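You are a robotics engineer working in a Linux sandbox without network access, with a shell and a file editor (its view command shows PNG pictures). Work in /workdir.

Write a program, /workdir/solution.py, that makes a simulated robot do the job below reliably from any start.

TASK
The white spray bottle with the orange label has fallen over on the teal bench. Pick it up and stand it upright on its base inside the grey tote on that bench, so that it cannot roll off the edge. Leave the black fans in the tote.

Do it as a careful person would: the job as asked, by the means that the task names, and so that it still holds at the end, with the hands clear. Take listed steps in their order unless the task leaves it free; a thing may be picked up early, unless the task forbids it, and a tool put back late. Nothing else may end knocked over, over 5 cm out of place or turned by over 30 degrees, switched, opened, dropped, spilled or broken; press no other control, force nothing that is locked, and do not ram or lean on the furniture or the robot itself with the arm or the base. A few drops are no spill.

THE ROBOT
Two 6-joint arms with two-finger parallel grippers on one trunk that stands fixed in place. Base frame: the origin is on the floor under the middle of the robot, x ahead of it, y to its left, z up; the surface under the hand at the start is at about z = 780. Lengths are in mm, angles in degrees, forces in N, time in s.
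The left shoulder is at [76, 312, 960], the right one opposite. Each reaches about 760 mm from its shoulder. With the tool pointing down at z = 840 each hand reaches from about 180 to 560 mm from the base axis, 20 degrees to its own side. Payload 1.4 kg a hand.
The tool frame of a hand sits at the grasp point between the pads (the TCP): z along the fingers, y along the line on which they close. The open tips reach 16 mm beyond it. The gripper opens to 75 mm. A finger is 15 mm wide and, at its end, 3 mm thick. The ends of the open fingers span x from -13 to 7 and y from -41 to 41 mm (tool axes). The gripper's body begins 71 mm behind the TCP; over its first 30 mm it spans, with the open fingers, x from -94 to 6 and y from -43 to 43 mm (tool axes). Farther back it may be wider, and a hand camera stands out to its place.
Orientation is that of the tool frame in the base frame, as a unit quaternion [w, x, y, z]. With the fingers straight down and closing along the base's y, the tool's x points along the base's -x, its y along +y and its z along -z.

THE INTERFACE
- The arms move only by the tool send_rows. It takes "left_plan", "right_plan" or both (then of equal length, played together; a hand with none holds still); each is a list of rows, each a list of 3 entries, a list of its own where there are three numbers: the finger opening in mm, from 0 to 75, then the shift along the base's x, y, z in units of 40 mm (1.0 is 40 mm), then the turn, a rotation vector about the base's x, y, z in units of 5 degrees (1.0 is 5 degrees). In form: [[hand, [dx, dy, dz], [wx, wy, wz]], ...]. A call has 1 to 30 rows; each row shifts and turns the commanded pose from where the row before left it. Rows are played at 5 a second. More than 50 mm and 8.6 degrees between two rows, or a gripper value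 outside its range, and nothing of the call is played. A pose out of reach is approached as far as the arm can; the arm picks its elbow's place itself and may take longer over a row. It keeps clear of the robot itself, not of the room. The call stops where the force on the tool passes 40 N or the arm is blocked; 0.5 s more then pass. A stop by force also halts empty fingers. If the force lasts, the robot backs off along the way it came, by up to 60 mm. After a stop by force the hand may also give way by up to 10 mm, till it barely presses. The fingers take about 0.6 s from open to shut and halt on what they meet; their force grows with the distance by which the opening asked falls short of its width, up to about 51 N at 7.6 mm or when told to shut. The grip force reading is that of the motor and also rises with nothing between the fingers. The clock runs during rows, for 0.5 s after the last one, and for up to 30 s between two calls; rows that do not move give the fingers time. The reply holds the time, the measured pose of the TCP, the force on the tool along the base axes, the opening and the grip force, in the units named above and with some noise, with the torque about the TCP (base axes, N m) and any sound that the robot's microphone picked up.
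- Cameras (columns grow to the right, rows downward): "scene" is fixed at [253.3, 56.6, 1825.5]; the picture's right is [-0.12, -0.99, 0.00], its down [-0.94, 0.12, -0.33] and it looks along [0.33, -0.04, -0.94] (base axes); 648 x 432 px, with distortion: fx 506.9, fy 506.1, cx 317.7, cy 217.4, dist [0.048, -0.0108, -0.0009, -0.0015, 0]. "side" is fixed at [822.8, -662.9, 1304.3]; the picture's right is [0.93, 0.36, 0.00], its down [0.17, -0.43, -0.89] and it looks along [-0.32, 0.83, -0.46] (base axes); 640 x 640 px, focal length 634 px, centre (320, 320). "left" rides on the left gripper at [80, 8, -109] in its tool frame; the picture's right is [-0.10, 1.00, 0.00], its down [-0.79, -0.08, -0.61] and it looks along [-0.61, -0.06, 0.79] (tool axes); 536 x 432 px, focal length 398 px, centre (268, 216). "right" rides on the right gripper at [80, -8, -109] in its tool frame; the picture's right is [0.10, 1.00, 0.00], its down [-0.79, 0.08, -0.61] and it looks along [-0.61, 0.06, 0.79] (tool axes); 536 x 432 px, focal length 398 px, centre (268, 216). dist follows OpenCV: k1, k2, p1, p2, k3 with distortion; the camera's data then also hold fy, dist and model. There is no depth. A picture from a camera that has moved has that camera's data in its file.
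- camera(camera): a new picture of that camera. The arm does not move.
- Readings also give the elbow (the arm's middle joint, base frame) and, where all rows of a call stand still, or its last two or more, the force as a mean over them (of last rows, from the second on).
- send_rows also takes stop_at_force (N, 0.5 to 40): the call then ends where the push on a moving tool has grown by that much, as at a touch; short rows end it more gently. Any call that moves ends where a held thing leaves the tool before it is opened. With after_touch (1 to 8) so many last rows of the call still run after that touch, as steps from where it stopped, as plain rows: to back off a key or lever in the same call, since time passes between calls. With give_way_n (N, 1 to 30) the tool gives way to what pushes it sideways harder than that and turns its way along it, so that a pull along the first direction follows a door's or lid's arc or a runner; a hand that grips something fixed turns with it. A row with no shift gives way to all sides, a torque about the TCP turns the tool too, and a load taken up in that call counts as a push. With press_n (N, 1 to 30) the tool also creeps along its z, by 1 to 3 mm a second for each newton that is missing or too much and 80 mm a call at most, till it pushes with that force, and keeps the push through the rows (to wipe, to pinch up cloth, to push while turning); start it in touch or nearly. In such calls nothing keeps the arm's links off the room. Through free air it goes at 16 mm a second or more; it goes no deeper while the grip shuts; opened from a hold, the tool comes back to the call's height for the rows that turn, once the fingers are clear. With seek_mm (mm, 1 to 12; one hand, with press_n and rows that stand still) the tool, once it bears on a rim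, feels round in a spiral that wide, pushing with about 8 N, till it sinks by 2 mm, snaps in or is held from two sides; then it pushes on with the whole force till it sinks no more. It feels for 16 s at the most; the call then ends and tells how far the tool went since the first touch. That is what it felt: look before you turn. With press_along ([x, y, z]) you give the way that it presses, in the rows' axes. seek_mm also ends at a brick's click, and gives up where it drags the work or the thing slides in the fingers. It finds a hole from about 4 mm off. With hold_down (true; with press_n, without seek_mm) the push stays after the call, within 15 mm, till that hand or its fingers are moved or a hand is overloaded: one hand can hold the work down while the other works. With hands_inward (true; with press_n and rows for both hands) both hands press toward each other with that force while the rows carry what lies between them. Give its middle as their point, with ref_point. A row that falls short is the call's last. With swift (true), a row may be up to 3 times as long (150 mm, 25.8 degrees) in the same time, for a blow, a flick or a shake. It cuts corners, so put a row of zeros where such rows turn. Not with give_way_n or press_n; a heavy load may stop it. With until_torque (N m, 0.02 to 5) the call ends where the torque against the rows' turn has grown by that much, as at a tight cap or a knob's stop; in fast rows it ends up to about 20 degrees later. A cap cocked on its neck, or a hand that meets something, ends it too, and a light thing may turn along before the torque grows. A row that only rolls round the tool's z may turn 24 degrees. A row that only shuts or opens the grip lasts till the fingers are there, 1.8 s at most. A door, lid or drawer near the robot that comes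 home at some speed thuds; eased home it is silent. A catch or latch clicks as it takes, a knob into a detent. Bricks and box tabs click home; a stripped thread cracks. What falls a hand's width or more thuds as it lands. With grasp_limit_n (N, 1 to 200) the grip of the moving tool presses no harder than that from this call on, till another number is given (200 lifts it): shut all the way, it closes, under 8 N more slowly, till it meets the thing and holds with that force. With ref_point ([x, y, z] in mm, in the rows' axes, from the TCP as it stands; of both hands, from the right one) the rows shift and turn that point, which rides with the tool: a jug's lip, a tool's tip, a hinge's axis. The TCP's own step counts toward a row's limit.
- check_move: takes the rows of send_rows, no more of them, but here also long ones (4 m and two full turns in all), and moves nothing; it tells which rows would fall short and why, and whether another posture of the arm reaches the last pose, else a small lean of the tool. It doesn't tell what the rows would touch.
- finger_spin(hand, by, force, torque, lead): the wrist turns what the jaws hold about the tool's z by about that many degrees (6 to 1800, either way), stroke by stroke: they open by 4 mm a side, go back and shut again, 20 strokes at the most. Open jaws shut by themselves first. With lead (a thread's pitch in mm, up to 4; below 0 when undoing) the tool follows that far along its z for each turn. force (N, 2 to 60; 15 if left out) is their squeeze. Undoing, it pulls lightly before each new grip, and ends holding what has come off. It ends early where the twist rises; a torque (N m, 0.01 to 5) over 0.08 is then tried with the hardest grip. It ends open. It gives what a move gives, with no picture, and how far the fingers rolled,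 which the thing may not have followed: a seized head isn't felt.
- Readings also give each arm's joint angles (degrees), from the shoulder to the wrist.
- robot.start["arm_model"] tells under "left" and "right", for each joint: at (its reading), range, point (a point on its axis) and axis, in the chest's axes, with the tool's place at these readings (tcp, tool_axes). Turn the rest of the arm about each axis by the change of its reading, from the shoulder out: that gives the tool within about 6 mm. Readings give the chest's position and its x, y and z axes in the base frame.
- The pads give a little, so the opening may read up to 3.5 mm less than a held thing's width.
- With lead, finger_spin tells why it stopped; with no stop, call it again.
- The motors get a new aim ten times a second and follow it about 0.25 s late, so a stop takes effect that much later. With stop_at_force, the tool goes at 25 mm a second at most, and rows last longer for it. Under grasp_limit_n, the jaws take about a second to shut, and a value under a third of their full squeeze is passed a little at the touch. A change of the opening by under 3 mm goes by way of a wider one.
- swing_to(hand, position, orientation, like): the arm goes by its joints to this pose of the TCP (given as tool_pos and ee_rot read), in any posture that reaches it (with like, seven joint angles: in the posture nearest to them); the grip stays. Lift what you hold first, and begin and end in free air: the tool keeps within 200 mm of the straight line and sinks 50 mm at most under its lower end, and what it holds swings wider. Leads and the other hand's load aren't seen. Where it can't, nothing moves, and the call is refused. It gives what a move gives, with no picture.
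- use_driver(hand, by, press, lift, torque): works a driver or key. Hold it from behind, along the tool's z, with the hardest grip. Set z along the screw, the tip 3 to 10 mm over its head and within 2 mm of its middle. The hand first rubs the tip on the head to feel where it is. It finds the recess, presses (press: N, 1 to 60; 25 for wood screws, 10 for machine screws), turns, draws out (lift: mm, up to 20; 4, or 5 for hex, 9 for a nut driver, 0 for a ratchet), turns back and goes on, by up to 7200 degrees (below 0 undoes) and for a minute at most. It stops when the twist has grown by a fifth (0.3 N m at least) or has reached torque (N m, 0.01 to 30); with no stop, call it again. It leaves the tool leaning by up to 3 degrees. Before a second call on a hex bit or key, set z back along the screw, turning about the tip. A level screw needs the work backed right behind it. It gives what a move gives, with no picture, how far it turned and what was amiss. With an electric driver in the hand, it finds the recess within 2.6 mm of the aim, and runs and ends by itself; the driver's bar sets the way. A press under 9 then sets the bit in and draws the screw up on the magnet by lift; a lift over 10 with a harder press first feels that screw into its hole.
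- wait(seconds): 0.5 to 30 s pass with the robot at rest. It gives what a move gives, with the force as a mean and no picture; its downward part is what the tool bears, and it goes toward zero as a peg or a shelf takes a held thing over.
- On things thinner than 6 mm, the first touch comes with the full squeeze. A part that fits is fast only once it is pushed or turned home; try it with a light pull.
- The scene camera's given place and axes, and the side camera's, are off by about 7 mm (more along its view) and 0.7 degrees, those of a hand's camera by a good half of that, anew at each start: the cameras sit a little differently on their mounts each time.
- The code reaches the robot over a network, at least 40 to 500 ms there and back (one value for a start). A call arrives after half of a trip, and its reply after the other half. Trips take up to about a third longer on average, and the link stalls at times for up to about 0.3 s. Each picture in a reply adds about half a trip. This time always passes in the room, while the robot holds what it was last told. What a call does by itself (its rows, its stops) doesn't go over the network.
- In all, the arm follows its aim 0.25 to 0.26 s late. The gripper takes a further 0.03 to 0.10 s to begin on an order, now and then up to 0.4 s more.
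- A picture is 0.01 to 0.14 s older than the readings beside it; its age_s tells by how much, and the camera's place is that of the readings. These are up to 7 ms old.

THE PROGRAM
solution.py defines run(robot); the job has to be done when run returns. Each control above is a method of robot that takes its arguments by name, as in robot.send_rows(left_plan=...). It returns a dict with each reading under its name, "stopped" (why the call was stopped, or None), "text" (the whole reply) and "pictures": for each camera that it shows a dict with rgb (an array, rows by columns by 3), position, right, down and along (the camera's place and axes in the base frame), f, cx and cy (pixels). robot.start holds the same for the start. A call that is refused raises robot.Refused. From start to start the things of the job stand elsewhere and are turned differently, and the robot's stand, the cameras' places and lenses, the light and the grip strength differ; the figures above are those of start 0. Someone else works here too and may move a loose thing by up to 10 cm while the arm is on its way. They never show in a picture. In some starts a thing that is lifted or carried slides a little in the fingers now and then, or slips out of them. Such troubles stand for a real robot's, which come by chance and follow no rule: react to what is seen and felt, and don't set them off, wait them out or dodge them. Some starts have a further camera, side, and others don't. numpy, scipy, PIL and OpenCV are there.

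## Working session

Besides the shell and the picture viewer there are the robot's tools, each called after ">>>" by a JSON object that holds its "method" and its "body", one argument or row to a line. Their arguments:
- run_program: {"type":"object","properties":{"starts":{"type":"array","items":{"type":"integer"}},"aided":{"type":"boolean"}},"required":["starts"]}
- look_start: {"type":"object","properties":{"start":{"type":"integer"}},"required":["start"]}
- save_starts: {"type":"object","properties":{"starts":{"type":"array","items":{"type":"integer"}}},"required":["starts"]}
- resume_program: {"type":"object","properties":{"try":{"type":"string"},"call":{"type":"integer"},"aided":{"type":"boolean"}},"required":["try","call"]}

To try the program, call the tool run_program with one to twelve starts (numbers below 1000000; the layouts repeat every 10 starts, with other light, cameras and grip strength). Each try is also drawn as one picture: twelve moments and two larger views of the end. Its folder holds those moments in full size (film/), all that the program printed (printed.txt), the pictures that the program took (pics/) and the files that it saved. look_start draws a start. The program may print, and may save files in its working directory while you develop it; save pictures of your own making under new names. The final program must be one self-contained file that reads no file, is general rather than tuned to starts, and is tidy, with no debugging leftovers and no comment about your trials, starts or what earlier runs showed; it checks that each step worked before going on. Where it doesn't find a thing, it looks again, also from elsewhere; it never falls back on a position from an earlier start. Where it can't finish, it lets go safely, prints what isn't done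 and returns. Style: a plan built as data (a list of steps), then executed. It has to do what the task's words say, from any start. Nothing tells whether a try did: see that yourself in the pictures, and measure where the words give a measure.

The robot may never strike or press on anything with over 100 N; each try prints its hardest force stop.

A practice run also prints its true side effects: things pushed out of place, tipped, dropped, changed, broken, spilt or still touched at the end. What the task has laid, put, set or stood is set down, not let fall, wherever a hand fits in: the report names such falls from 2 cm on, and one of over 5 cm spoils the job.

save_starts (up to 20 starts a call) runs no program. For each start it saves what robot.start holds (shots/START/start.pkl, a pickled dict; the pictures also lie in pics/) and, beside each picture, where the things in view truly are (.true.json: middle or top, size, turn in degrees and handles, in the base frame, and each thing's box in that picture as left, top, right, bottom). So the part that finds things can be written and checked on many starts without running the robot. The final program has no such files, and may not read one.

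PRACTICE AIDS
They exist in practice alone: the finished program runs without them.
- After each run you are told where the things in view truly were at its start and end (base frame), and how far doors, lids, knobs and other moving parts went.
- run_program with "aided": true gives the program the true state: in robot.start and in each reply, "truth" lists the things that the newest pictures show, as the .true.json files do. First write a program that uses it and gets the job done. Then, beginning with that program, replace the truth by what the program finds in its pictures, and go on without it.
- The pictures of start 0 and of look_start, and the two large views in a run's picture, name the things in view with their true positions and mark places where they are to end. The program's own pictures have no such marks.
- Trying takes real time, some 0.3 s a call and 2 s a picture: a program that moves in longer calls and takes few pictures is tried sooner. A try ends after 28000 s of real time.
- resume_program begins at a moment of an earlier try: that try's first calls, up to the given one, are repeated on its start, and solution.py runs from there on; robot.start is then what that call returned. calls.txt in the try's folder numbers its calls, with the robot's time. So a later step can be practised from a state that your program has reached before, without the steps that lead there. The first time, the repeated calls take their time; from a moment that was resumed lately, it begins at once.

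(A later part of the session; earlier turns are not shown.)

```bash
cd /workdir; cat dev/hook.py; ls runs | tail -8; ls runs/022*; cat dev/lib.py; cat dev/t7.py
```

```text
# ======== DEV HOOK ========
import pickle,time as _time
np.set_printoptions(suppress=True,linewidth=220,precision=1)
import builtins
_LINES=[]
def print(*a):
    line=' '.join(map(str,a));_LINES.append(line)
    if line.startswith(('Setback','Done','Not','While')): builtins.print(line[:200])
LOG=[];MOVES=[];TRUTH_STEPS=True
def _truthT(T):
    b=[t for t in T if t['name']=='spray bottle'];t=[t for t in T if 'trigger' in t['name']]
    if not b: return None
    c=np.array(b[0]['centre'])
    if not t: return c
    t=t[0];y=-np.array(t['axis']);y/=norm(y)
    v=np.array(t['pivot'])-c;v-=y*(v@y);v/=norm(v)
    a=np.arctan2(32,113);z=v*np.cos(a)+np.cross(y,v)*np.sin(a)
    B=np.eye(4);B[:3,:3]=np.column_stack([np.cross(y,z),y,z]);B[:3,3]=c-135*z+3.5*B[:3,0];return B
def _d(B): return 'None' if B is None else f"{B[:3,3].round()} up {(B[:3,2]*57.3).round()} yaw {bearing(B[:3,0]):.0f}"
class _Spy:
    def __init__(s,r): s._r=r;s.start=r.start;s.Refused=r.Refused;s.truth=None
    def __getattr__(s,k): return getattr(s._r,k)
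    def camera(s,camera):
        r=s._r.camera(camera=camera);s.truth=r.get('truth');return r
def _cmp(j,B):
    T=_truthT(j.robot.truth or [])
    if T is None or B is None: return ''
    if T.ndim==1: return f" | mid err {(apply(B,[-3.5,0,135])-T).round()}"
    return f" | err head {(apply(B,[0,0,248])-apply(T,[0,0,248])).round()} base {(B-T)[:3,3].round()} rot {rotvec(B@inv(T))} true tilt {tilt(T):.1f}"
_view=Job.view
def view(j,camera):
    v=_view(j,camera)
    LOG.append(dict(camera=camera,picture=v.lens,eye=v.eye.copy(),axes=v.axes.copy(),blockers=list(v.blockers),guess=j.bottle,truth=j.robot.truth,step=j._step if hasattr(j,'_step') else '',
        seat=j.seat if j.arm else None,tool=j.arm.tool if j.arm else None,gap=j.arm.gap if j.arm else None,room=None if j.room is None else (j.room.tote,j.room.fans)))
    return v
Job.view=view
_refind=refind_bottle
def refind_bottle(v,g,anchor,span,loose):
    B,a=_refind(v,g,anchor,span,loose);LOG[-1].update(fit=B,share=a,span=span,loose=loose)
    H=inv(B)@JOB.arm.tool
    print(f"     sight a={a:.2f} moved {(apply(B,anchor)-apply(g,anchor))} {rotvec(B@inv(g))} tcp_b {H[:3,3]} z_b {(H[:3,2]*57.3)}{_cmp(JOB,B)}");return B,a
Job_init=Job.__init__
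def init(j,r):
    global JOB;JOB=j;Job_init(j,r)
Job.__init__=init
def _wrap(name):
    f=getattr(Job,name)
    def g(j,*a,**k):
        t=_time.time()
        if name in STEPS: j._step=name
        out=f(j,*a,**k)
        if name=='look_for_both': print(f"   look {out} {j.overview} tote {None if j.room is None else (j.room.tote[:2,3].round(),round(float(bearing(j.room.tote[:3,0])),1),j.room.fans.round().tolist())} bottle {_d(j.bottle)}{_cmp(j,j.bottle)} {_time.time()-t:.0f}s")
        elif name=='observe':
            LOG[-1].update(fit=j.bottle)
            print(f"     observe {_d(j.bottle)} skew {j.arm.skew[3:]} offs {[o.round().tolist() for o in j.offsets.values()]} fans {len(j.room.fans)} tote {j.room.tote[:2,3].round()}{_cmp(j,j.bottle)}")
        elif name=='plan' and not out: pass
        elif name=='plan' and j.shove: print(f"   shove {j.shove.cost:.2f} pinched {j.shove.pinched} hold {j.shove.holds[-1][:3,3]} move {j.shove.moves[-1][:2,3]} {bearing(j.shove.moves[-1][:3,0]):.1f} {_time.time()-t:.0f}s")
        elif name in('plan','choose_spot'):
            w=j.way;print(f"   way {w.cost:.2f} {w.chain.hand} seat {w.pinch.seat[:3,3]} az {bearing(w.pinch.seat[:3,0]):.0f} ang {w.angles[0]}->{w.angles[-1]} end {_d(w.bottles[-1])} top {w.bottles[:,2,3].max():.0f} lean {tilt(w.bottles[-2:][0]):.0f} {_time.time()-t:.0f}s")
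        elif name=='close_in': print(f"     skew {j.arm.skew[3:]} offs {[o.round().tolist() for o in j.offsets.values()]} miss {(j.arm.tool-j.grasp_poses(0)[0])[:3,3]}")
        return out
    setattr(Job,name,g)
STEPS=['survey','go_to','locate','check_unmoved','close_in','pinch','lift','carry_over','lower','tip_up','steady','release','withdraw','go_to_wall','meet_wall','slide_tote','leave_wall']
for _n in ['look_for_both','observe','plan','choose_spot']+STEPS:
    if hasattr(Job,_n): _wrap(_n)
_follow=Arm.follow
def follow(a,path,pace,weights=0.0):
    try: _follow(a,path,pace,weights)
    finally:
        G=a.chain.tool(path[-1]);w=np.broadcast_to(weights,len(path))[-1]
        print(f"     move {a.hand[0]} t={a.readings['t']} n={len(path)} w={w:.1f} at {a.tool[:3,3].round()} err {(a.tool-G)[:3,3]} {rotvec(a.tool@inv(G))} dq {a.q-path[-1]} gap {a.gap}"+(f" model {a.yielded[1:5]} q {a.q.round()}" if w else ''))
Arm.follow=follow
_send0=Arm.send
def send(a,shifts,turns,**k):
    if not hasattr(a,'cmd'): a.cmd=a.read_pose
    for s,t in zip(shifts,turns): a.cmd=shift(*s)@turned(a.cmd,t,a.cmd[:3,3])
    try: _send0(a,shifts,turns,**k)
    finally:
        if a.readings['stopped']: a.cmd=a.read_pose
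Arm.send=send
Arm.lag=lambda a:(a.q-a.skew-a.chain.solve(a.cmd)[0])[:5]
def _wlag(a):
    q=a.q-a.skew;T=a.chain.tool(q);N=a.chain.tool(q+0.01*np.eye(6))
    J=np.hstack([(N[:,:3,3]-T[:3,3])/np.radians(0.01)/1000,rotvec(N@inv(T))/0.01])
    return (GIVE*(J@np.r_[a.readings[a.hand+'_wrist_force'],a.readings[a.hand+'_ft_torque']]))[:5]
Arm.wlag=_wlag
_fingers=Arm.fingers
def fingers(a,*p,**k):
    try: _fingers(a,*p,**k)
    finally: print(f"     fingers {p} gap {a.gap} force {a.readings[a.hand+'_grasp_force']} at {a.tool[:3,3].round()}")
Arm.fingers=fingers
_run=run
def run(robot):
    try: _run(_Spy(robot))
    finally:
        pickle.dump(LOG,open('log.pkl','wb'));open('dev.txt','w').write('\n'.join(_LINES)+'\n')
018_start7
019_start7
020_start7
021_start37
021_start7
022_start17
022_start27
022_start37
runs/022_start17:
calls.txt
dev.txt
film
film.png
log.pkl
pics
printed.txt
solution.py

runs/022_start27:
calls.txt
dev.txt
film
film.png
log.pkl
pics
printed.txt
solution.py

runs/022_start37:
calls.txt
dev.txt
film
film.png
log.pkl
pics
printed.txt
solution.py
import sys,glob,time,os
sys.path.insert(0,'/workdir/dev')
from util import *
for f in sorted(glob.glob('/workdir/src/[1-8]*.py')): exec(compile(open(f).read(),f,'exec'))
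def qof(st,h): return np.delete(st['arm_model'][h]['at'],2)
def blockers(st): return [s for h in SIDES for s in Chain(h,st).solids(qof(st,h),75)]
def TRUE(s):
    if s%10==7: return np.load('/workdir/dev/T7.npy')
    return truthT(things(s%10)+things(10+s%10))
def TOTE(s): return np.array([t for t in things(s%10) if 'top' in t][0]['top'])
def overlay(V,T,size=380):
    im=V.rgb.astype('u1');P,n,kind,_=outline(V,T);p=V.project(P);al=V.project(apply(T,BOTTLE.corners))
    lo=np.maximum(al.min(0)-8,0);hi=np.minimum(al.max(0)+8,im.shape[1::-1]);k=size/max(hi-lo);c=(lo+hi)/2
    A=np.array([[k,0,size/2-k*c[0]],[0,k,size/2-k*c[1]]]);im=cv2.warpAffine(im,A,(size,size),flags=cv2.INTER_CUBIC)
    for q,kk in zip(p@A[:,:2].T+A[:,2],kind): cv2.circle(im,(int(round(q[0])),int(round(q[1]))),1,(255,0,0) if kk==WHITE else (0,0,255),-1)
    return im
ALL=sorted([int(os.path.basename(d)) for d in glob.glob('/workdir/shots/*')],key=lambda s:(s%10,s))
from lib import *
np.set_printoptions(suppress=True,linewidth=200,precision=2)
def ROOM(s):
    t=shift(*TOTE(s)[:2]);return Room(t,t[:2,3]+np.array([(70,-124),(56,1),(72,122)]))
def desc(w,room):
    if w.chain is None: return 'NONE'
    tools=w.bottles@w.pinch.grasp(w.angles);q,sl=w.chain.solve(tools)
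    return f"cost {w.cost:.2f} {w.chain.hand} seat {w.pinch.seat[:3,3]} az {bearing(w.pinch.seat[:3,0]):.0f} ang {w.angles[0]}->{w.angles[-1]} pitch {180-tilt(tools[0]):.0f}->{180-tilt(tools[-1]):.0f} end {w.bottles[-1][:3,3].round()} yaw {bearing(w.bottles[-1][:3,0]):.0f} top {w.bottles[:,2,3].max():.0f} gap {room.gap_to(w.bottles[-1]):.0f} slack {sl.min():.0f} lee {arm_leeway(w.chain,tools,w.pinch.width,room).min():.0f} load {load_leeway(w.chain,w.bottles,w.pinch.grasp(w.angles[0])).round() if len(w.bottles)<8 else 0} lean {tilt(w.bottles[-2]):.0f} q5 {q[:,4].round() if len(q)<8 else q[[0,-1],4].round()}"
P=all_pinches()
if __name__=='__main__':
  for s in range(8):
    st=start(s);chains=[Chain(h,st) for h in SIDES];room=ROOM(s);B=TRUE(s);t=time.time()
    if tilt(B)>10:
        w=plan_raise(chains,P,B,room);print(s,'raise',desc(w,room),round(time.time()-t,1));t=time.time()
        if w.chain is None: continue
        print('   ',w.angles)
        B=w.bottles[-1]
    w=plan_transfer(chains,P,B,*tote_spots(room),room);print(s,'carry',desc(w,room),round(time.time()-t,1))
```

```bash
cd /workdir; for s in 37 17 27; do echo "=== $s"; cat runs/022_start$s/printed.txt; grep -nE "^Step|shove|look |Setback|way " runs/022_start$s/dev.txt | grep -vE "Step: (check|go near|look at|take the hand|let go|leave|go to the)" | cut -c1-210; done
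```

```text
=== 37
Not done: the bottle stands in the tote, but the tote is not back in its place.
1:   look True scene tote (array([711.,  53.]), -0.4, [[772.0, 54.0], [783.0, -72.0], [788.0, 174.0]]) bottle [639. 173. 807.] up [51.  5. 26.] yaw -86 | mid err [4. 2. 1.] 20s
4:   look True scene tote (array([712.,  53.]), -0.3, [[770.0, 55.0], [784.0, -71.0], [780.0, 178.0]]) bottle [639. 173. 807.] up [51.  5. 26.] yaw -86 | mid err [4. 2. 1.] 19s
5:   shove 3.35 pinched True hold [-58. 192. 883.] move [-81.6   4.8] 16.0 2s
15:Step: take hold of the wall
20:Step: slide the tote
26:   look True scene tote (array([632.,  67.]), 15.1, [[695.0, 77.0], [733.0, -40.0], [679.0, 197.0]]) bottle [527. 163. 807.] up [48. 17. 26.] yaw -71 | mid err [4. 3. 2.] 22s
27:   way 2.54 left seat [  0.   0. 198.] az 90 ang 65.0->92.5 end [514. 158. 784.] up [-0. -0. 57.] yaw -72 top 807 lean 4 1s
34:Step: close in on it
42:Step: pinch it lightly
45:Step: tip it up
58:   look True scene tote (array([631.,  67.]), 15.2, [[694.0, 77.0], [677.0, 197.0], [735.0, -39.0]]) bottle [509. 159. 784.] up [ 0. -0. 57.] yaw -73 | err head [ 4.  4. -0.] base [ 4.  6. -0.] rot [ 0.3  0.
59:   shove 0.22 pinched False hold [-166.  150.  872.] move [ 74.7 -34.9] -15.5 0s
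69:Step: take hold of the wall
71:Step: slide the tote
77:   look True scene tote (array([689.,  74.]), 4.5, [[754.0, 72.0], [772.0, -50.0], [762.0, 193.0]]) bottle [587. 187. 784.] up [ 0.  0. 57.] yaw -84 | err head [ 4.  3. -0.] base [ 4.  5. -0.] rot [ 0.6  0.1
78:   shove 0.19 pinched False hold [-166.  150.  872.] move [ 21.1 -22.7] -4.8 0s
87:Step: take hold of the wall
89:Step: slide the tote
95:   look True scene tote (array([689.,  74.]), 4.3, [[754.0, 72.0], [763.0, 193.0], [772.0, -50.0]]) bottle [587. 187. 784.] up [-0. -0. 57.] yaw -84 | err head [ 5.  3. -0.] base [ 5.  5. -0.] rot [ 0.5  0.1
96:   shove 0.19 pinched False hold [-166.  150.  872.] move [ 20.9 -22.6] -4.6 0s
105:Step: take hold of the wall
107:Step: slide the tote
113:   look True scene tote (array([689.,  74.]), 4.5, [[754.0, 72.0], [772.0, -50.0], [762.0, 196.0]]) bottle [587. 187. 784.] up [ 0.  0. 57.] yaw -84 | err head [ 5.  3. -0.] base [ 5.  5. -0.] rot [ 0.5  0.
114:   shove 0.19 pinched False hold [-166.  150.  872.] move [ 21.1 -22.7] -4.8 0s
123:Step: take hold of the wall
125:Step: slide the tote
131:   look True scene tote (array([690.,  74.]), 4.3, [[754.0, 72.0], [763.0, 193.0], [772.0, -50.0]]) bottle [588. 187. 784.] up [-0. -0. 57.] yaw -84 | err head [ 4.  3. -0.] base [ 4.  6. -0.] rot [ 0.6  0.
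132:   shove 0.19 pinched False hold [-166.  150.  872.] move [ 20.6 -22.6] -4.6 0s
141:Step: take hold of the wall
143:Step: slide the tote
149:   look True scene tote (array([690.,  74.]), 4.3, [[754.0, 72.0], [772.0, -50.0], [763.0, 193.0]]) bottle [588. 187. 784.] up [ 0.  0. 57.] yaw -84 | err head [ 4.  3. -0.] base [ 4.  4. -0.] rot [ 0.1  0.
150:   shove 0.19 pinched False hold [-166.  150.  872.] move [ 20.6 -22.6] -4.6 0s
159:Step: take hold of the wall
161:Step: slide the tote
167:   look True scene tote (array([690.,  74.]), 4.3, [[754.0, 72.0], [772.0, -50.0], [763.0, 196.0]]) bottle [588. 187. 784.] up [-0. -0. 57.] yaw -84 | err head [ 4.  3. -0.] base [ 4.  4. -0.] rot [ 0.1  0.
168:   shove 0.19 pinched False hold [-166.  150.  872.] move [ 20.6 -22.6] -4.6 0s
=== 17
Done: the bottle stands upright in the tote.
1:   look True scene tote (array([730.,  31.]), 0.1, [[791.0, 30.0], [800.0, -99.0], [803.0, 147.0]]) bottle [657. 150. 809.] up [51.  6. 26.] yaw -84 | mid err [ 22. -18.   3.] 21s
4:   look True scene tote (array([730.,  31.]), 0.1, [[791.0, 30.0], [800.0, -99.0], [803.0, 147.0]]) bottle [657. 150. 809.] up [51.  6. 26.] yaw -84 | mid err [ 22. -18.   3.] 19s
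5:   shove 3.45 pinched True hold [-58. 192. 883.] move [-81.6   4.8] 16.0 2s
15:Step: take hold of the wall
18:Step: slide the tote
24:   look True scene tote (array([649.,  40.]), 16.0, [[712.0, 51.0], [757.0, -71.0], [702.0, 173.0]]) bottle [544. 135. 809.] up [48. 18. 26.] yaw -70 | mid err [ 20. -18.   2.] 23s
25:   way 2.73 left seat [  0.   0. 198.] az 90 ang 60.0->92.5 end [531. 130. 784.] up [-0. -0. 57.] yaw -70 top 809 lean 4 1s
32:Step: close in on it
40:Step: pinch it lightly
43:Step: tip it up
53:   look True scene tote (array([650.,  40.]), 15.8, [[714.0, 48.0], [753.0, -69.0], [701.0, 172.0]]) bottle [529. 129. 784.] up [-0.  0. 57.] yaw -66 | err head [ 19. -19.  -0.] base [ 18. -17.  -0.] rot [0.
54:   shove 0.21 pinched False hold [-166.  150.  872.] move [ 74.5 -30.4] -15.6 0s
64:Step: take hold of the wall
66:Step: slide the tote
72:   look True scene tote (array([715.,  50.]), 3.9, [[783.0, 45.0], [791.0, -81.0], [792.0, 169.0]]) bottle [615. 162. 784.] up [-0.  0. 57.] yaw -77 | err head [ 20. -18.   0.] base [ 20. -18.   0.] rot [-0.
73:   shove 0.18 pinched False hold [-166.  150.  872.] move [ 13.7 -20.1] -3.8 0s
82:Step: take hold of the wall
84:Step: slide the tote
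90:   look True scene tote (array([716.,  50.]), 3.8, [[783.0, 48.0], [793.0, 169.0], [795.0, -84.0]]) bottle [616. 162. 784.] up [-0.  0. 57.] yaw -77 | err head [ 19. -18.  -0.] base [ 19. -17.  -0.] rot [0.3
91:   shove 0.18 pinched False hold [-166.  150.  872.] move [ 12.7 -20.4] -3.6 0s
100:Step: take hold of the wall
102:Step: slide the tote
108:   look True scene tote (array([716.,  50.]), 3.9, [[783.0, 48.0], [792.0, -81.0], [793.0, 169.0]]) bottle [617. 162. 784.] up [-0.  0. 57.] yaw -78 | err head [ 20. -18.  -0.] base [ 20. -17.  -0.] rot [ 0
109:   shove 0.18 pinched False hold [-166.  150.  872.] move [ 12.7 -20.1] -3.8 0s
118:Step: take hold of the wall
120:Step: slide the tote
126:   look True scene tote (array([717.,  50.]), 3.6, [[784.0, 47.0], [796.0, -84.0], [795.0, 168.0]]) bottle [618. 162. 784.] up [ 0. -0. 57.] yaw -78 | err head [ 20. -18.  -0.] base [ 19. -17.  -0.] rot [ 0
=== 27
Setback: the pads do not get to their seat
Done: the bottle stands upright in the tote.
1:   look True scene tote (array([719.,  36.]), 0.7, [[774.0, 33.0], [785.0, -90.0], [788.0, 153.0]]) bottle [645. 155. 808.] up [51.  6. 26.] yaw -85 | mid err [ 11. -13.   1.] 21s
4:   look True scene tote (array([719.,  36.]), 0.7, [[774.0, 33.0], [785.0, -90.0], [788.0, 153.0]]) bottle [645. 155. 808.] up [51.  6. 26.] yaw -85 | mid err [ 11. -13.   1.] 21s
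5:   shove 3.45 pinched True hold [-58. 192. 883.] move [-81.6   4.8] 16.0 1s
15:Step: take hold of the wall
18:Step: slide the tote
24:   look True scene tote (array([643.,  29.]), 16.8, [[700.0, 42.0], [746.0, -79.0], [683.0, 162.0]]) bottle [539. 123. 808.] up [48. 19. 26.] yaw -70 | mid err [  9. -14.   0.] 20s
25:   way 2.80 left seat [  0.   0. 198.] az 90 ang 62.5->92.5 end [526. 117. 784.] up [-0. -0. 57.] yaw -73 top 808 lean 4 1s
32:Step: close in on it
44:Setback: the pads do not get to their seat
48:   look True scene tote (array([643.,  29.]), 16.8, [[700.0, 42.0], [746.0, -79.0], [683.0, 162.0]]) bottle [539. 123. 808.] up [48. 19. 26.] yaw -70 | mid err [  9. -14.   0.] 15s
49:   way 3.05 left seat [  0.   0. 198.] az 90 ang 62.5->92.5 end [525. 117. 784.] up [-0. -0. 57.] yaw -73 top 808 lean 4 0s
55:Step: close in on it
63:Step: pinch it lightly
66:Step: tip it up
79:   look True scene tote (array([643.,  29.]), 17.0, [[700.0, 42.0], [682.0, 162.0], [746.0, -79.0]]) bottle [504. 114. 784.] up [ 0. -0. 57.] yaw -72 | err head [  9. -13.  -0.] base [  9. -12.  -0.] rot [0.
80:   shove 0.22 pinched False hold [-166.  150.  872.] move [ 74.8 -15.1] -16.4 0s
90:Step: take hold of the wall
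92:Step: slide the tote
98:   look True scene tote (array([717.,  44.]), 3.8, [[775.0, 40.0], [790.0, -88.0], [788.0, 168.0]]) bottle [600. 159. 784.] up [ 0. -0. 57.] yaw -85 | err head [ 10. -13.  -0.] base [ 10. -11.  -0.] rot [0.5
```

```bash
cd /workdir; cat src/40_vision.py
```

```text
# -------------------------------------------------------------------- vision

WORK_AREA = ((120, 1000), (-750, 750))  # x and y between which things are looked for


def sample(image, pixels):
    method = cv2.INTER_NEAREST if image.dtype == np.uint8 else cv2.INTER_LINEAR
    grid = pixels.astype(np.float32).reshape(len(pixels), -1, 2)
    return cv2.remap(image, grid, None, method).reshape(pixels.shape[:-1] + image.shape[2:])


class View:
    """A picture, where its camera stood, and the solids that may hide things in it."""

    def __init__(self, picture, correction, blockers):
        self.lens = picture
        left, _, right = np.linalg.svd(np.column_stack([picture[k] for k in ("right", "down", "along")]))
        self.axes = correction[:3, :3] @ left @ right
        self.eye = apply(correction, picture["position"])
        self.rgb = np.asarray(picture["rgb"], np.float32)[..., :3]
        red, green, blue = np.moveaxis(self.rgb, -1, 0)
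        self.white = np.sqrt(self.rgb.min(2) / 255)
        self.orange = (np.clip(2 * (red - blue) / (red + 25) - 0.3, 0, 1)
                       * np.clip(6 * (red - green) / (red + 25) + 0.6, 0, 1))
        self.teal = np.clip(8 * (np.minimum(green, blue + 20) - red) / (green + 25) - 0.8, 0, 1)
        self.blockers = list(blockers)
        self.planes = [faces(solid) for solid in self.blockers]

    def block(self, solids):
        self.planes += [faces(solid) for solid in solids]

    def project(self, points):
        local = (points - self.eye) @ self.axes
        x, y = np.moveaxis(local[..., :2] / np.maximum(local[..., 2:], 8), -1, 0)
        k1, k2, p1, p2, k3 = self.lens.get("dist", np.zeros(5))
        r = np.minimum(x * x + y * y, 1.5)
        grow = 1 + r * (k1 + r * (k2 + r * k3))
        x, y = (x * grow + 2 * p1 * x * y + p2 * (r + 2 * x * x),
                y * grow + 2 * p2 * x * y + p1 * (r + 2 * y * y))
        f = self.lens["f"]
        return np.stack([self.lens["cx"] + f * x, self.lens["cy"] + self.lens.get("fy", f) * y], -1) - 0.5

    def shows(self, pixels):
        return ((pixels > 2) & (pixels < np.array(self.white.shape[::-1]) - 3)).all(-1)

    def at_height(self, point, z):
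        """Where the line of sight through a point meets a level plane."""
        return self.eye + (point - self.eye) * (z - self.eye[2]) / (point[2] - self.eye[2])

    def hidden(self, points, margin):
        """Which points lie behind a blocker, each taken as grown by a margin."""
        hidden = np.zeros(len(points), bool)
        for planes in self.planes:
            near = planes[:, :3] @ self.eye + planes[:, 3] - margin
            far = points @ planes[:, :3].T + planes[:, 3] - margin
            crossing = near / np.where(near == far, 1e-9, near - far)
            enter = np.where(near > 0, np.where(far > 0, 2, crossing), 0).max(1)
            hidden |= enter < np.where((near <= 0) & (far > 0), crossing, 1).min(1)
        return hidden

    def unblocked(self, border=5):
        """A picture that is 0 on the blockers and some pixels round them, else 1."""
        mask = np.ones(self.white.shape, np.uint8)
        for solid in self.blockers:
            cv2.fillConvexPoly(mask, cv2.convexHull(self.project(solid).astype(np.int32)), 0)
        return cv2.erode(mask, np.ones((2 * border + 1,) * 2), borderValue=1).astype(np.float32)

    def likeness(self):
        """For and against each pixel being the bottle's white, and its orange."""
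        bench = self.rgb[..., 1][self.teal > 0.9]
        level = np.median(bench) if bench.size else 130.0
        white = np.clip((self.rgb.min(2) / level - 1.05) / 0.2, -1, 1)
        seen = self.unblocked()
        return seen * white, seen * np.maximum(3 * self.orange - 1, 0.3 * white - 0.5)


def plan_grid(z, cell, area=WORK_AREA):
    """Points of a level plane, x along the rows and y along the columns."""
    xs, ys = (np.arange(*span, cell) for span in area)
    return np.stack(np.broadcast_arrays(xs[:, None], ys, float(z)), -1)


def paint(view, bottle, shape=None, corner=0.0, scale=1.0):
    """Draws the bottle's pieces by number; also gives the edges of their outlines."""
    pixels = ((view.project(apply(bottle, BOTTLE.corners)) - corner) * scale).astype(np.float32)
    fine = np.round(pixels * 16).astype(np.int32)
    pieces, edges = np.zeros(shape or view.white.shape, np.uint8), []
    for i in BOTTLE.back_to_front(apply(inv(bottle), view.eye)):
        first, last = BOTTLE.starts[i:i + 2]
        hull = first + cv2.convexHull(pixels[first:last], returnPoints=False)[:, 0]
        cv2.fillConvexPoly(pieces, fine[hull], int(i) + 1, shift=4)
        edges += [(a, b, i + 1) for a, b in zip(hull, (*hull[1:], hull[0]))]
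    return pieces, pixels, np.array(edges)


def outline(view, bottle):
    """Points on the bottle's visible outlines and colour borders: their places,
    their outward normals in the picture, and the colours inside and outside."""
    pieces, pixels, edges = paint(view, bottle)
    run = pixels[edges[:, 1]] - pixels[edges[:, 0]]
    lengths = np.minimum(norm(run), 600) + 1e-6
    ends = np.cumsum(lengths)
    marks = np.arange(0, ends[-1], max(2.5, ends[-1] / 1500))
    k = np.searchsorted(ends, marks)
    left = ((ends[k] - marks) / lengths[k])[:, None]
    points = apply(bottle, BOTTLE.corners[edges[k, 0]] * left + BOTTLE.corners[edges[k, 1]] * (1 - left))
    normals = run[k, ::-1] * [1, -1] / (norm(run[k])[:, None] + 1e-6)
    at = view.project(points)
    inside, outside = BOTTLE.colour[edges[k, 2]], BOTTLE.colour[sample(pieces, at + 1.8 * normals)]
    keep = (sample(pieces, at - 0.8 * normals) == edges[k, 2]) & (inside != outside) & view.shows(at)
    keep &= (points - view.eye) @ view.axes[:, 2] > 25
    keep[keep] = ~view.hidden(points[keep], 3)
    return points[keep], normals[keep], inside[keep], outside[keep]


def edge_offsets(view, points, normals, inside, outside, reach):
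    """How many pixels along each normal the expected edge is seen, and how surely."""
    steps = np.arange(-8, 9) * reach / 6
    lines = view.project(points)[:, None] + normals[:, None] * steps[:, None]
    orange = 0.3 * sample(view.orange, lines)
    signal = np.where((inside == ORANGE)[:, None], orange,
                      np.where((outside == ORANGE)[:, None], -orange, sample(view.white, lines)))
    drop = np.maximum(signal[:, :-4] + signal[:, 1:-3] - signal[:, 3:-1] - signal[:, 4:], 0) / 2
    steps = steps[2:-2]
    best = np.clip((drop * np.exp(-0.7 * (steps / reach) ** 2)).argmax(1), 1, len(steps) - 2)
    before, peak, after = (drop[np.arange(len(best)), best + i] for i in (-1, 0, 1))
    part = np.clip((after - before) / (2 * np.maximum(2 * peak - before - after, 1e-3)), -1, 1)
    return steps[best] + part * reach / 6, np.clip(peak / 0.08, 0, 1) ** 2


def agreement(view, bottle):
    """The share of the bottle's visible outline that the picture confirms."""
    seen = outline(view, bottle)
    if len(seen[0]) < 25:
        return 0.0
    near = max(1.5, 0.8 * view.lens["f"] / norm(seen[0] - view.eye).min())
    offsets, sure = edge_offsets(view, *seen, 2 * near)
    return float(np.mean(sure * (np.abs(offsets) < near)))


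def fit_bottle(views, guess, anchor=MIDDLE, loose=(30, 10), drift=0.01, floor=None, first=20):
    """Fits the bottle's pose to its edges in some pictures.

    loose: how far the guess may be off (mm at the anchor point, degrees);
    drift: how far each camera may be from its given place; floor: the height
    at which the bottle rests; first: how far (mm) edges are looked for at first.
    Gives the pose and each camera's offset."""
    count = 6 + 3 * len(views)
    stiffness = np.concatenate([np.repeat(loose, 3), np.full(count - 6, drift)]) ** -2.0
    bottle, offsets = guess, np.zeros((len(views), 3))
    for search in np.geomspace(first, 2, 11):
        centre, rows = apply(bottle, anchor), []
        for i, view in enumerate(views):
            points, normals, *colours = outline(view, shift(*-offsets[i]) @ bottle)
            if len(points) < 10:
                continue
            reach = max(3, search * view.lens["f"] / np.median(norm(points - view.eye)))
            found, sure = edge_offsets(view, points, normals, *colours, reach)
            moved = view.project(points[:, None] + 0.1 * np.eye(3)) - view.project(points)[:, None]
            slope = 10 * (moved * normals[:, None]).sum(-1)
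            rates = np.zeros((len(points), count))
            rates[:, :6] = np.hstack([slope, np.radians(np.cross(points + offsets[i] - centre, slope))])
            rates[:, 6 + 3 * i:9 + 3 * i] = -slope
            rows.append(np.column_stack([rates / reach, found / reach, sure]))
        if not rows:
            break
        rates, found, sure = np.split(np.vstack(rows), [count, count + 1], axis=1)
        pull = np.concatenate([apply(guess, anchor) - centre, rotvec(guess @ inv(bottle)), -offsets.ravel()])
        known, wanted = np.diag(stiffness), stiffness * pull
        if floor is not None:
            corners = apply(bottle, BOTTLE.corners)
            low = corners[corners[:, 2].argmin()]
            rate = np.concatenate([UP, np.radians(np.cross(low - centre, UP)), np.zeros(count - 6)])
            known, wanted = known + np.outer(rate, rate) / 4, wanted + rate * (floor - low[2]) / 4
        step = np.zeros(count)
        for _ in range(3):
            weighted = rates * sure * 2 / (1 + ((found - rates @ step[:, None]) / 0.3) ** 2)
            step = np.linalg.solve(weighted.T @ rates + known, weighted.T @ found[:, 0] + wanted)
        bottle = shift(*step[:3]) @ turned(bottle, step[3:6], centre)
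        offsets = offsets + step[6:].reshape(-1, 3)
    return bottle, offsets


def resting_poses():
    """Ways for the bottle to stand, lean or lie, with its middle over the origin."""
    for lean, roll in [(0, 0), *itertools.product((35, 65, 90), (0, 90, 180, 270))]:
        for heading in range(0, 360, 15):
            bottle = turn(Z, heading) @ turn(Y, lean) @ turn(Z, roll) @ shift(*-MIDDLE)
            yield shift(z=BENCH - BOTTLE.lowest(bottle)) @ bottle


def bottle_guesses(view, white, orange):
    """Poses whose drawing matches the colours round the likeliest spots, best first."""
    grid = plan_grid(BENCH + 80, 6)
    near_white, near_orange = (ndimage.gaussian_filter(sample(np.maximum(m, 0), view.project(grid)), 7)
                               for m in (white, orange))
    promise, guesses = near_white * np.sqrt(near_orange), []
    for _ in range(3):
        spot = grid.reshape(-1, 3)[promise.argmax()]
        if promise.max() < 0.002:
            break
        promise[norm(grid - spot) < 220] = 0
        scale = norm(spot - view.eye) / view.lens["f"] / 4
        corner = view.project(spot) - 90 / scale
        window = corner + plan_grid(0, 1, ((0, 180), (0, 180)))[..., 1::-1] / scale
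        maps = [sample(cv2.GaussianBlur(m, (0, 0), 1), window) for m in (white, orange)]
        for bottle in resting_poses():
            middle = view.at_height(spot, apply(bottle, MIDDLE)[2])
            bottle = shift(*middle[:2]) @ bottle
            drawn = BOTTLE.colour[paint(view, bottle, (100, 100), corner + 40 / scale, scale)[0]]
            match = sum(cv2.matchTemplate(m, (drawn == colour).astype(np.float32), cv2.TM_CCORR)
                        for m, colour in zip(maps, (WHITE, ORANGE)))
            _, score, _, best = cv2.minMaxLoc(match)
            across = (view.project(middle + np.eye(3)[:2]) - view.project(middle)).T
            guesses.append((score, shift(*np.linalg.solve(across, (np.array(best) - 40) / scale)) @ bottle))
    return [bottle for _, bottle in sorted(guesses, key=lambda guess: -guess[0])]


def find_bottle(view):
    """The bottle's pose from one picture, or None."""
    white, orange = view.likeness()
    best, best_score = None, 0.0
    for guess in bottle_guesses(view, white, orange)[:14]:
        bottle, _ = fit_bottle([view], guess, loose=(25, 15))
        drawn = BOTTLE.colour[paint(view, bottle)[0]]
        pixel = norm(apply(bottle, MIDDLE) - view.eye) / view.lens["f"]
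        area = white[drawn == WHITE].sum() + orange[drawn == ORANGE].sum()
        edges = agreement(view, bottle)
        if edges > 0.45 and area * pixel ** 2 > 1200 and area * edges > best_score:
            best, best_score = bottle, area * edges
    return best


def refind_bottle(view, guess, anchor, span, loose):
    """The bottle's pose within `span` mm and `loose` degrees of a guess, and its agreement."""
    orange = cv2.resize(view.likeness()[1], None, fx=0.5, fy=0.5, interpolation=cv2.INTER_AREA)
    steps = np.linspace(-span, span, 2 * int(span / 8) + 1)
    moves = box(steps, steps, (-span / 2, 0, span / 2)) @ view.axes.T
    overlap = np.array([orange[BOTTLE.colour[paint(view, moved, orange.shape, 0.5, 0.5)[0]] == ORANGE].sum()
                        for moved in shift(*moves.T) @ guess])
    starts = [guess, *shift(*moves[np.argsort(-overlap)[:3]].T) @ guess]
    fits = [fit_bottle([view], start, anchor, (span, loose), first=8)[0] for start in starts]
    return max(((fit, agreement(view, fit)) for fit in fits), key=lambda pair: pair[1])


def rim_lines(inset):
    """Points along the tote's four sides, this far inside its outline."""
    x, y = TOTE_OUTER - inset
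    along = np.linspace(-0.93, 0.93, 24)
    sides = [(s * x, along * y) for s in (-1, 1)] + [(along * x, s * y) for s in (-1, 1)]
    return np.array([np.column_stack(np.broadcast_arrays(a, b, RIM)) for a, b in sides])


def rim_match(view, totes, blur):
    """How well each of some poses lays the tote's rim on a light band round a grey inside."""
    soft = cv2.GaussianBlur(view.rgb, (0, 0), blur)
    seen = view.unblocked()
    insets = (-4.5, 2.5, RIM_WIDTH - 2.5, RIM_WIDTH + 4.5)
    lines = [view.project(apply(totes, rim_lines(inset).reshape(-1, 3))) for inset in insets]
    beyond, outer, inner, within = (np.log(sample(soft, line) + 10) for line in lines)
    contrast = np.minimum(norm(outer - beyond), 0.35) + np.clip((inner - within).sum(-1) / 1.7, -0.1, 0.35)
    known = sample(seen, lines[0]) * view.shows(lines[0])
    sides = (contrast * known + 0.1 * (1 - known)).reshape(len(totes), 4, -1).mean(-1)
    green = sample(view.teal, np.concatenate(lines[2:], 1)).mean(-1)
    return np.sqrt(np.maximum(sides, 0)).mean(-1) - green


def tote_guesses(view):
    """Poses at which the tote would cover a gap in the teal of the bench, best first."""
    cell = 10
    grid = plan_grid(RIM, cell, ((0, 1300), (-1000, 1000)))
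    teal = sample(view.teal, view.project(grid))
    places = np.zeros((0, 4))
    for yaw in range(-90, 90, 6):
        cells = apply(turn(Z, -yaw), plan_grid(0, cell, ((-300, 301), (-300, 301))))
        out = outside_box(cells[..., :2], TOTE_OUTER)
        inside, round_it = out < -5, (out > 5) & (out < 45)
        fit = cv2.filter2D(teal, -1, round_it / round_it.sum() - 4 * inside / inside.sum())
        peaks = (fit == ndimage.maximum_filter(fit, 9)) & (fit > 0.03)
        places = np.vstack([places, np.column_stack([grid[peaks][:, :2], np.full(peaks.sum(), yaw), fit[peaks]])])
    return [shift(x, y) @ turn(Z, yaw) for x, y, yaw, _ in places[np.argsort(-places[:, 3])[:12]]]


def find_tote(view, guesses):
    """The tote's pose near one of some guesses, or None."""
    best = None, 0.38
    for tote in guesses:
        for span, step, blur in ((70, 7, 1.8), (9, 3, 1.0), (3, 1, 0.7)):
            moves = np.arange(-span, span + 1, step)
            dx, dy, spin = box(moves, moves, np.arange(-2, 3) * step * 0.28).T
            totes = tote @ shift(dx, dy) @ turn(Z, spin)
            match = rim_match(view, totes, blur)
            tote = totes[match.argmax()]
        if match.max() > best[1]:
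            best = tote, match.max()
    return best[0]


def find_fans(view, room, bottle, least=0.13):
    """The middles of the dark discs on the tote's floor that show at least this share of their edge."""
    view.blockers += room.walls() + ([] if bottle is None else [apply(bottle, solid) for solid in BOTTLE.solids])
    middles = apply(room.tote, plan_grid(FAN_TOP, 3, [(-r, r) for r in TOTE_INNER - FAN_RADIUS + 5])).reshape(-1, 3)
    light, seen = np.log(cv2.GaussianBlur(view.rgb.mean(2), (0, 0), 0.8) + 8), view.unblocked(2)
    inner, outer = (view.project(middles[:, None] + ring(0, r, r, count=36))
                    for r in (FAN_RADIUS - 4, FAN_RADIUS + 7))
    step = np.clip((sample(light, outer) - sample(light, inner) - 0.15) / 0.2, -1, 1)
    match = (step * sample(seen, inner) * sample(seen, outer)).mean(1)
    fans = []
    while match.max() > least:
        fans.append(middles[match.argmax(), :2])
        match[norm(middles[:, :2] - fans[-1]) < 1.8 * FAN_RADIUS] = 0
    return np.array(fans).reshape(-1, 2)
```

```bash
cd /workdir; sed -n 26,100p runs/022_start27/dev.txt | cut -c1-260
```

```text
Step: go near the bottle
     fingers (50,) gap 49.8 force 0.1 at [ 306.  474. 1152.]
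     move l t=96.4 n=1 w=0.0 at [ 606.  159. 1015.] err [ 1.2 -2.8  3.9] [-0.  -0.7 -0.2] dq [ 0.3  0.2 -0.9  0.1  0.2 -0.1] gap 49.8
Step: check that nothing has moved
Step: look at the bottle closely
     sight a=0.88 moved [12.1  9.6 -0.7] [ 1.2 -0.1  0.5] tcp_b [   5.1 -158.6  148.5] z_b [ 1.5 55.3 15. ] | err head [21. -4. -0.] base [22. -5. -2.] rot [-1.  -0.8 -0.3] true tilt 63.3
Step: close in on it
     move l t=101.4 n=3 w=0.0 at [694. 184. 946.] err [ 1.4 -2.4  5.2] [-0.1 -0.3  0.3] dq [ 0.3  0.6 -2.2  1.4  0.4  0.4] gap 49.8
     sight a=0.88 moved [1.2 4.1 0.5] [ 0.4 -0.6  0.3] tcp_b [  6.2 -56.5 197.9] z_b [ 0.2 51.  26.1] | err head [22. -7. -1.] base [24. -8. -3.] rot [-1.7 -1.3 -0.5] true tilt 63.3
     move l t=104.1 n=3 w=0.0 at [715. 193. 895.] err [ 1.3 -0.   1.1] [-0.1 -0.5  0. ] dq [-0.  -0.1  0.3 -0.7 -0.  -0. ] gap 49.8
     sight a=0.95 moved [4.5 3.1 0.4] [ 0.5 -0.1  0.6] tcp_b [  1.8  -4.2 193.8] z_b [ 0.9 50.8 26.5] | err head [25. -5. -3.] base [26. -8. -4.] rot [-1.7 -0.8 -0.2] true tilt 63.3
     move l t=105.8 n=1 w=0.0 at [718. 194. 894.] err [-0.2  0.8 -0.1] [-0.2 -0.2 -0.2] dq [-0.1 -0.7  1.5 -1.1 -0.4 -0.1] gap 49.8
     sight a=0.91 moved [-5.2 -1.7 -0.5] [-0.2  0.3 -0.2] tcp_b [ -0.6   0.3 202.2] z_b [ 0.2 50.6 26.9] | err head [ 20. -10.  -5.] base [ 19. -11.  -2.] rot [-2.4 -0.4 -0.9] true tilt 63.3
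     move l t=107.7 n=1 w=0.0 at [716. 192. 893.] err [ 2.6 -0.4 -1.3] [-0.  -0.1 -0.1] dq [-0.   1.  -1.6  0.4 -0.1 -0.1] gap 49.8
     move l t=108.9 n=1 w=0.0 at [712. 193. 888.] err [-1.4  0.7 -6.2] [0.2 0.5 0. ] dq [-0.   0.2  0.7 -0.4  0.  -0.1] gap 49.8
     sight a=0.95 moved [ 4.2 -0.9  1.3] [ 0.  -0.4 -0.2] tcp_b [ -3.9   2.4 189.6] z_b [-0.5 51.2 25.8] | err head [ 25. -10.  -2.] base [ 25. -11.  -3.] rot [-2.1 -1.  -1. ] true tilt 63.3
     move l t=110.9 n=1 w=0.0 at [714. 192. 894.] err [-2.8 -0.4 -0.5] [ 0.2  0.7 -0. ] dq [ 0.1 -0.2  0.   0.9  0.1  0. ] gap 49.8
     move l t=112.2 n=1 w=0.0 at [717. 193. 893.] err [ 0.2  1.3 -1.2] [0.2 0.  0. ] dq [-0.1 -0.   0.4 -0.4  0.  -0.2] gap 49.8
Setback: the pads do not get to their seat
     fingers (50,) gap 49.8 force 0.0 at [717. 194. 894.]
     move l t=116.9 n=8 w=0.0 at [665. 183. 983.] err [-3.5 -0.5 -8.7] [0.7 1.5 0.2] dq [ 0.3  0.7 -0.1  1.2  0.6  0.1] gap 49.8
     move l t=124.6 n=1 w=0.0 at [ 304.  472. 1148.] err [-5.8 -3.1 -0. ] [ 0.   0.2 -0.1] dq [-0.1 -1.1  0.8  0.5 -0.  -0.3] gap 49.8
   look True scene tote (array([643.,  29.]), 16.8, [[700.0, 42.0], [746.0, -79.0], [683.0, 162.0]]) bottle [539. 123. 808.] up [48. 19. 26.] yaw -70 | mid err [  9. -14.   0.] 15s
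   way 3.05 left seat [  0.   0. 198.] az 90 ang 62.5->92.5 end [525. 117. 784.] up [-0. -0. 57.] yaw -73 top 808 lean 4 0s
Step: go near the bottle
     move l t=146.5 n=1 w=0.0 at [ 605.  161. 1013.] err [-0.5 -1.3  1.8] [-0.1 -0.  -0.2] dq [ 0.1  0.  -0.5  0.4 -0.1 -0.1] gap 49.8
Step: check that nothing has moved
Step: look at the bottle closely
     sight a=0.87 moved [ 8.5 -1.7 -6.1] [-0.6  0.6 -0.2] tcp_b [  -1.9 -158.4  151.9] z_b [-0.1 55.1 15.7] | err head [ 18. -14.  -7.] base [ 17. -18.  -3.] rot [-3.  -0.1 -0.6] true tilt 63.3
Step: close in on it
     move l t=151.5 n=3 w=0.0 at [694. 184. 945.] err [ 2.  -0.9  5.9] [-0.2 -0.9  0.4] dq [ 0.1  0.  -0.8  0.   0.5  0.3] gap 49.8
     sight a=0.89 moved [-1.   3.4  1. ] [ 0.1 -0.3  0.1] tcp_b [  5.3 -55.1 200.6] z_b [ 0.  50.6 26.9] | err head [20. -8. -2.] base [ 21. -11.  -2.] rot [-2.3 -0.9 -0.4] true tilt 63.3
     move l t=154.4 n=3 w=0.0 at [713. 192. 898.] err [ 1.2 -0.4  3.3] [-0.2 -0.5 -0.3] dq [-0.  -0.4  0.3 -0.5 -0.3 -0.2] gap 49.8
     sight a=0.94 moved [5.8 3.3 0.3] [ 0.6 -0.3  0.5] tcp_b [  2.   -6.9 193.4] z_b [ 1.1 50.9 26.3] | err head [25. -5. -2.] base [27. -9. -3.] rot [-1.8 -1.   0.1] true tilt 63.3
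     move l t=156.4 n=1 w=0.0 at [717. 194. 893.] err [-0.2  0.5 -1. ] [ 0.1  0.3 -0.4] dq [-0.1  0.1 -0.1  0.2 -0.3 -0.4] gap 49.8
     sight a=0.92 moved [ 0.2  0.2 -0.2] [0.2 0.1 0.2] tcp_b [ -0.5  -1.2 196.4] z_b [ 0.5 50.9 26.3] | err head [24. -7. -4.] base [ 25. -11.  -3.] rot [-2.2 -0.6 -0.2] true tilt 63.3
     skew [-2.4 -3.5  3.1] offs [[16.0, 4.0, -4.0], [16.0, 4.0, -4.0]] miss [-0.5  0.3 -0.8]
Step: pinch it lightly
     fingers (0, 20.0) gap 32.3 force 18.1 at [718. 193. 893.]
     sight a=0.93 moved [-0.3 -0.1  0. ] [0.1 0.1 0.3] tcp_b [ -0.8  -0.8 196.8] z_b [ 0.6 51.  26.2] | err head [25. -8. -4.] base [ 25. -10.  -3.] rot [-2.1 -0.5 -0.5] true tilt 63.3
Step: tip it up
     move l t=168.6 n=15 w=0.0 at [540. 128. 987.] err [1.1 6.7 8.5] [ 0.  -0.8  1.1] dq [-0.6 -0.9 -0.  -0.3  0.5 -0.7] gap 33.2
     sight a=0.71 moved [ 0.5 -1.3 -2.2] [-3.4  5.7 -3.9] tcp_b [ -1.2  -2.4 200. ] z_b [-3.9 57.   4. ] | err head [ 12. -13.   2.] base [ 32. -11.  -1.] rot [-0.6 -5.2 -8.1] true tilt 10.4
Step: check that it stands
     observe [501. 140. 771.] up [ 8.  3. 57.] yaw -68 skew [4.5 4.3 6.9] offs [[-2.0, 25.0, -25.0], [2.0, 11.0, -15.0]] fans 3 tote [628.  53.] | err head [  2.   9. -16.] base [  7.  13. -17.] rot [ 0.8 -1.3 -0.2] true tilt 10.3
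     move l t=172.9 n=4 w=0.0 at [498. 136. 965.] err [-0.8 -4.3 -6.7] [ 0.   0.8 -1.2] dq [ 0.3  0.2  0.3  1.4 -0.8  1.5] gap 33.2
     sight a=0.66 moved [ 0.4  0.2 -0.2] [ 0.  -0.9 -0.1] tcp_b [ -1.2  -2.7 200.3] z_b [-3.9 57.1  3.2] | err head [  6.   7. -20.] base [  4.   6. -20.] rot [-0.3  0.4 -1.2] true tilt 0.6
     observe [500. 141. 768.] up [-0. -0. 57.] yaw -67 skew [2.9 5.7 5.2] offs [[-2.0, 24.0, -22.0], [5.0, 10.0, -14.0]] fans 3 tote [630.  52.] | err head [  4.  11. -16.] base [  4.  12. -16.] rot [0.2 0.1 0.2] true tilt 0.6
Step: let go of it
     fingers (50,) gap 50.1 force 0.1 at [493. 138. 970.]
Step: take the hand away
     move l t=180.1 n=8 w=0.0 at [ 393.   89. 1082.] err [-1.3  0.4  0.3] [ 5.1  3.3 -0.3] dq [ 0.1 -1.9 -0.2  9.1 -0.2  0.9] gap 50.1
     move l t=189.5 n=2 w=0.0 at [ 307.  473. 1152.] err [-2.4 -1.9  3.9] [ 0.3 -0.5  0.3] dq [ 0.1 -0.7 -0.2  0.3  0.2  0.4] gap 50.1
   look True scene tote (array([643.,  29.]), 17.0, [[700.0, 42.0], [682.0, 162.0], [746.0, -79.0]]) bottle [504. 114. 784.] up [ 0. -0. 57.] yaw -72 | err head [  9. -13.  -0.] base [  9. -12.  -0.] rot [0.3 0.1 0.2] true tilt 0.3 9s
   shove 0.22 pinched False hold [-166.  150.  872.] move [ 74.8 -15.1] -16.4 0s
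Step: go near the bottle
     fingers (58.0,) gap 57.9 force 0.1 at [ 307.  473. 1152.]
     move l t=204.8 n=1 w=0.0 at [ 391.  160. 1053.] err [-1.6 -1.3  1.3] [-0.1 -0.5  0.2] dq [ 0.6 -0.5  0.4 -0.3  0.8  0.3] gap 57.9
Step: check that nothing has moved
Step: look at the bottle closely
     sight a=0.85 moved [ -3.8  42.5 -30.9] [1.8 4.9 8.4] tcp_b [ -57.1 -103.6  290.2] z_b [ 39.   34.7 -23.6] | err head [ 10.  28. -31.] base [-12.  36. -30.] rot [2.1 5.  8.6] true tilt 0.3
Step: go to the tote's wall
     move l t=215.8 n=3 w=0.0 at [382. 106. 893.] err [-0.1 -0.7 -1.3] [-0.1  0.1  0.1] dq [ 0.   0.3 -0.1  0.1 -0.1  0.4] gap 57.9
Step: check that nothing has moved
Step: take hold of the wall
     move l t=218.8 n=3 w=0.0 at [448. 127. 870.] err [-0.1  0.9 -0.1] [-0.2 -0.4  0.5] dq [ 0.   0.   0.3 -0.5  0.4  0.4] gap 57.9
Step: slide the tote
     move l t=224.6 n=7 w=0.0 at [549. 182. 868.] err [-10.6  -4.4  -1.8] [ 1.1  1.5 -0.1] dq [ 1.3 -1.3  1.   2.1  1.3 -0. ] gap 57.8
Step: leave the wall
     fingers (58.0,) gap 57.8 force 0.1 at [549. 182. 868.]
     move l t=228.5 n=3 w=0.0 at [484. 183. 894.] err [ 4.9  1.2 -0.4] [ 0.1 -0.3 -0.1] dq [-0.5  0.9 -0.6 -0.7 -0.5 -0.5] gap 58.2
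     move l t=236.3 n=2 w=0.0 at [ 307.  475. 1150.] err [-2.6 -0.3  2.8] [ 0.2 -0.6  0.3] dq [-0.3 -0.6  0.1  0.  -0.1  0.1] gap 58.2
   look True scene tote (array([717.,  44.]), 3.8, [[775.0, 40.0], [790.0, -88.0], [788.0, 168.0]]) bottle [600. 159. 784.] up [ 0. -0. 57.] yaw -85 | err head [ 10. -13.  -0.] base [ 10. -11.  -0.] rot [0.5 0.  0.4] true tilt 0.5 9s
Done: the bottle stands upright in the tote.
```

```bash
cd /workdir; cp -r src src_v4; grep -hE "Step: (pinch it|lift|carry|lower|tip|check that it st)|sight|observe" runs/017_start*/dev.txt | awk '/Step/{s=$0} /sight/{print s, $2}' | grep -vE "look|close" | sort | uniq -c | awk '{print}' | head -60; cat runs/022_start27/calls.txt | head -20; ls runs
```

```text
      1  a=0.92
      1  a=0.93
      1  a=0.94
      2 Step: carry it over the spot a=0.84
      1 Step: carry it over the spot a=0.85
      1 Step: carry it over the spot a=0.86
      3 Step: carry it over the spot a=0.88
      1 Step: carry it over the spot a=0.89
      2 Step: carry it over the spot a=0.91
      1 Step: carry it over the spot a=0.92
      3 Step: check that it stands a=0.80
      1 Step: check that it stands a=0.83
      1 Step: check that it stands a=0.84
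      1 Step: check that it stands a=0.85
      2 Step: check that it stands a=0.86
      1 Step: check that it stands a=0.87
      1 Step: check that it stands a=0.89
      2 Step: check that it stands a=0.92
      2 Step: check that it stands a=0.93
      1 Step: lift it a=0.82
      1 Step: lift it a=0.88
      4 Step: lift it a=0.89
      1 Step: lift it a=0.90
      1 Step: lift it a=0.91
      1 Step: lower it a=0.84
      3 Step: lower it a=0.85
      1 Step: lower it a=0.87
      1 Step: lower it a=0.88
      1 Step: lower it a=0.90
      1 Step: lower it a=0.91
      1 Step: pinch it firmly a=0.82
      1 Step: pinch it firmly a=0.84
      1 Step: pinch it firmly a=0.90
      1 Step: pinch it firmly a=0.93
      1 Step: pinch it lightly a=0.93
      1 Step: tip it up a=0.93
1 0.1 s camera
2 17.5 s send_rows
3 22.2 s send_rows
4 22.3 s camera
5 38.1 s send_rows
6 41.8 s send_rows
7 45.6 s send_rows
8 45.7 s camera
9 46.2 s camera
10 48.7 s send_rows
11 48.8 s camera
12 51.9 s send_rows
13 53.7 s send_rows
14 57.4 s send_rows
15 61.0 s send_rows
16 62.9 s send_rows
17 65.6 s send_rows
18 69.3 s send_rows
19 73.0 s send_rows
20 73.1 s camera
004_start0
005_start0
005_start6
006_start0
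006_start10
006_start20
006_start30
007_start0
008_start5
008_start6
008_start7
009_start5
010_start5
011_start1
011_start5
011_start6
012_start10
012_start22
012_start5
013_start3
013_start5
013_start6
014_start0
014_start1
014_start5
014_start7
015_start7
016_start7
017_start15
017_start2
017_start4
018_start7
019_start7
020_start7
021_start37
021_start7
022_start17
022_start27
022_start37
```

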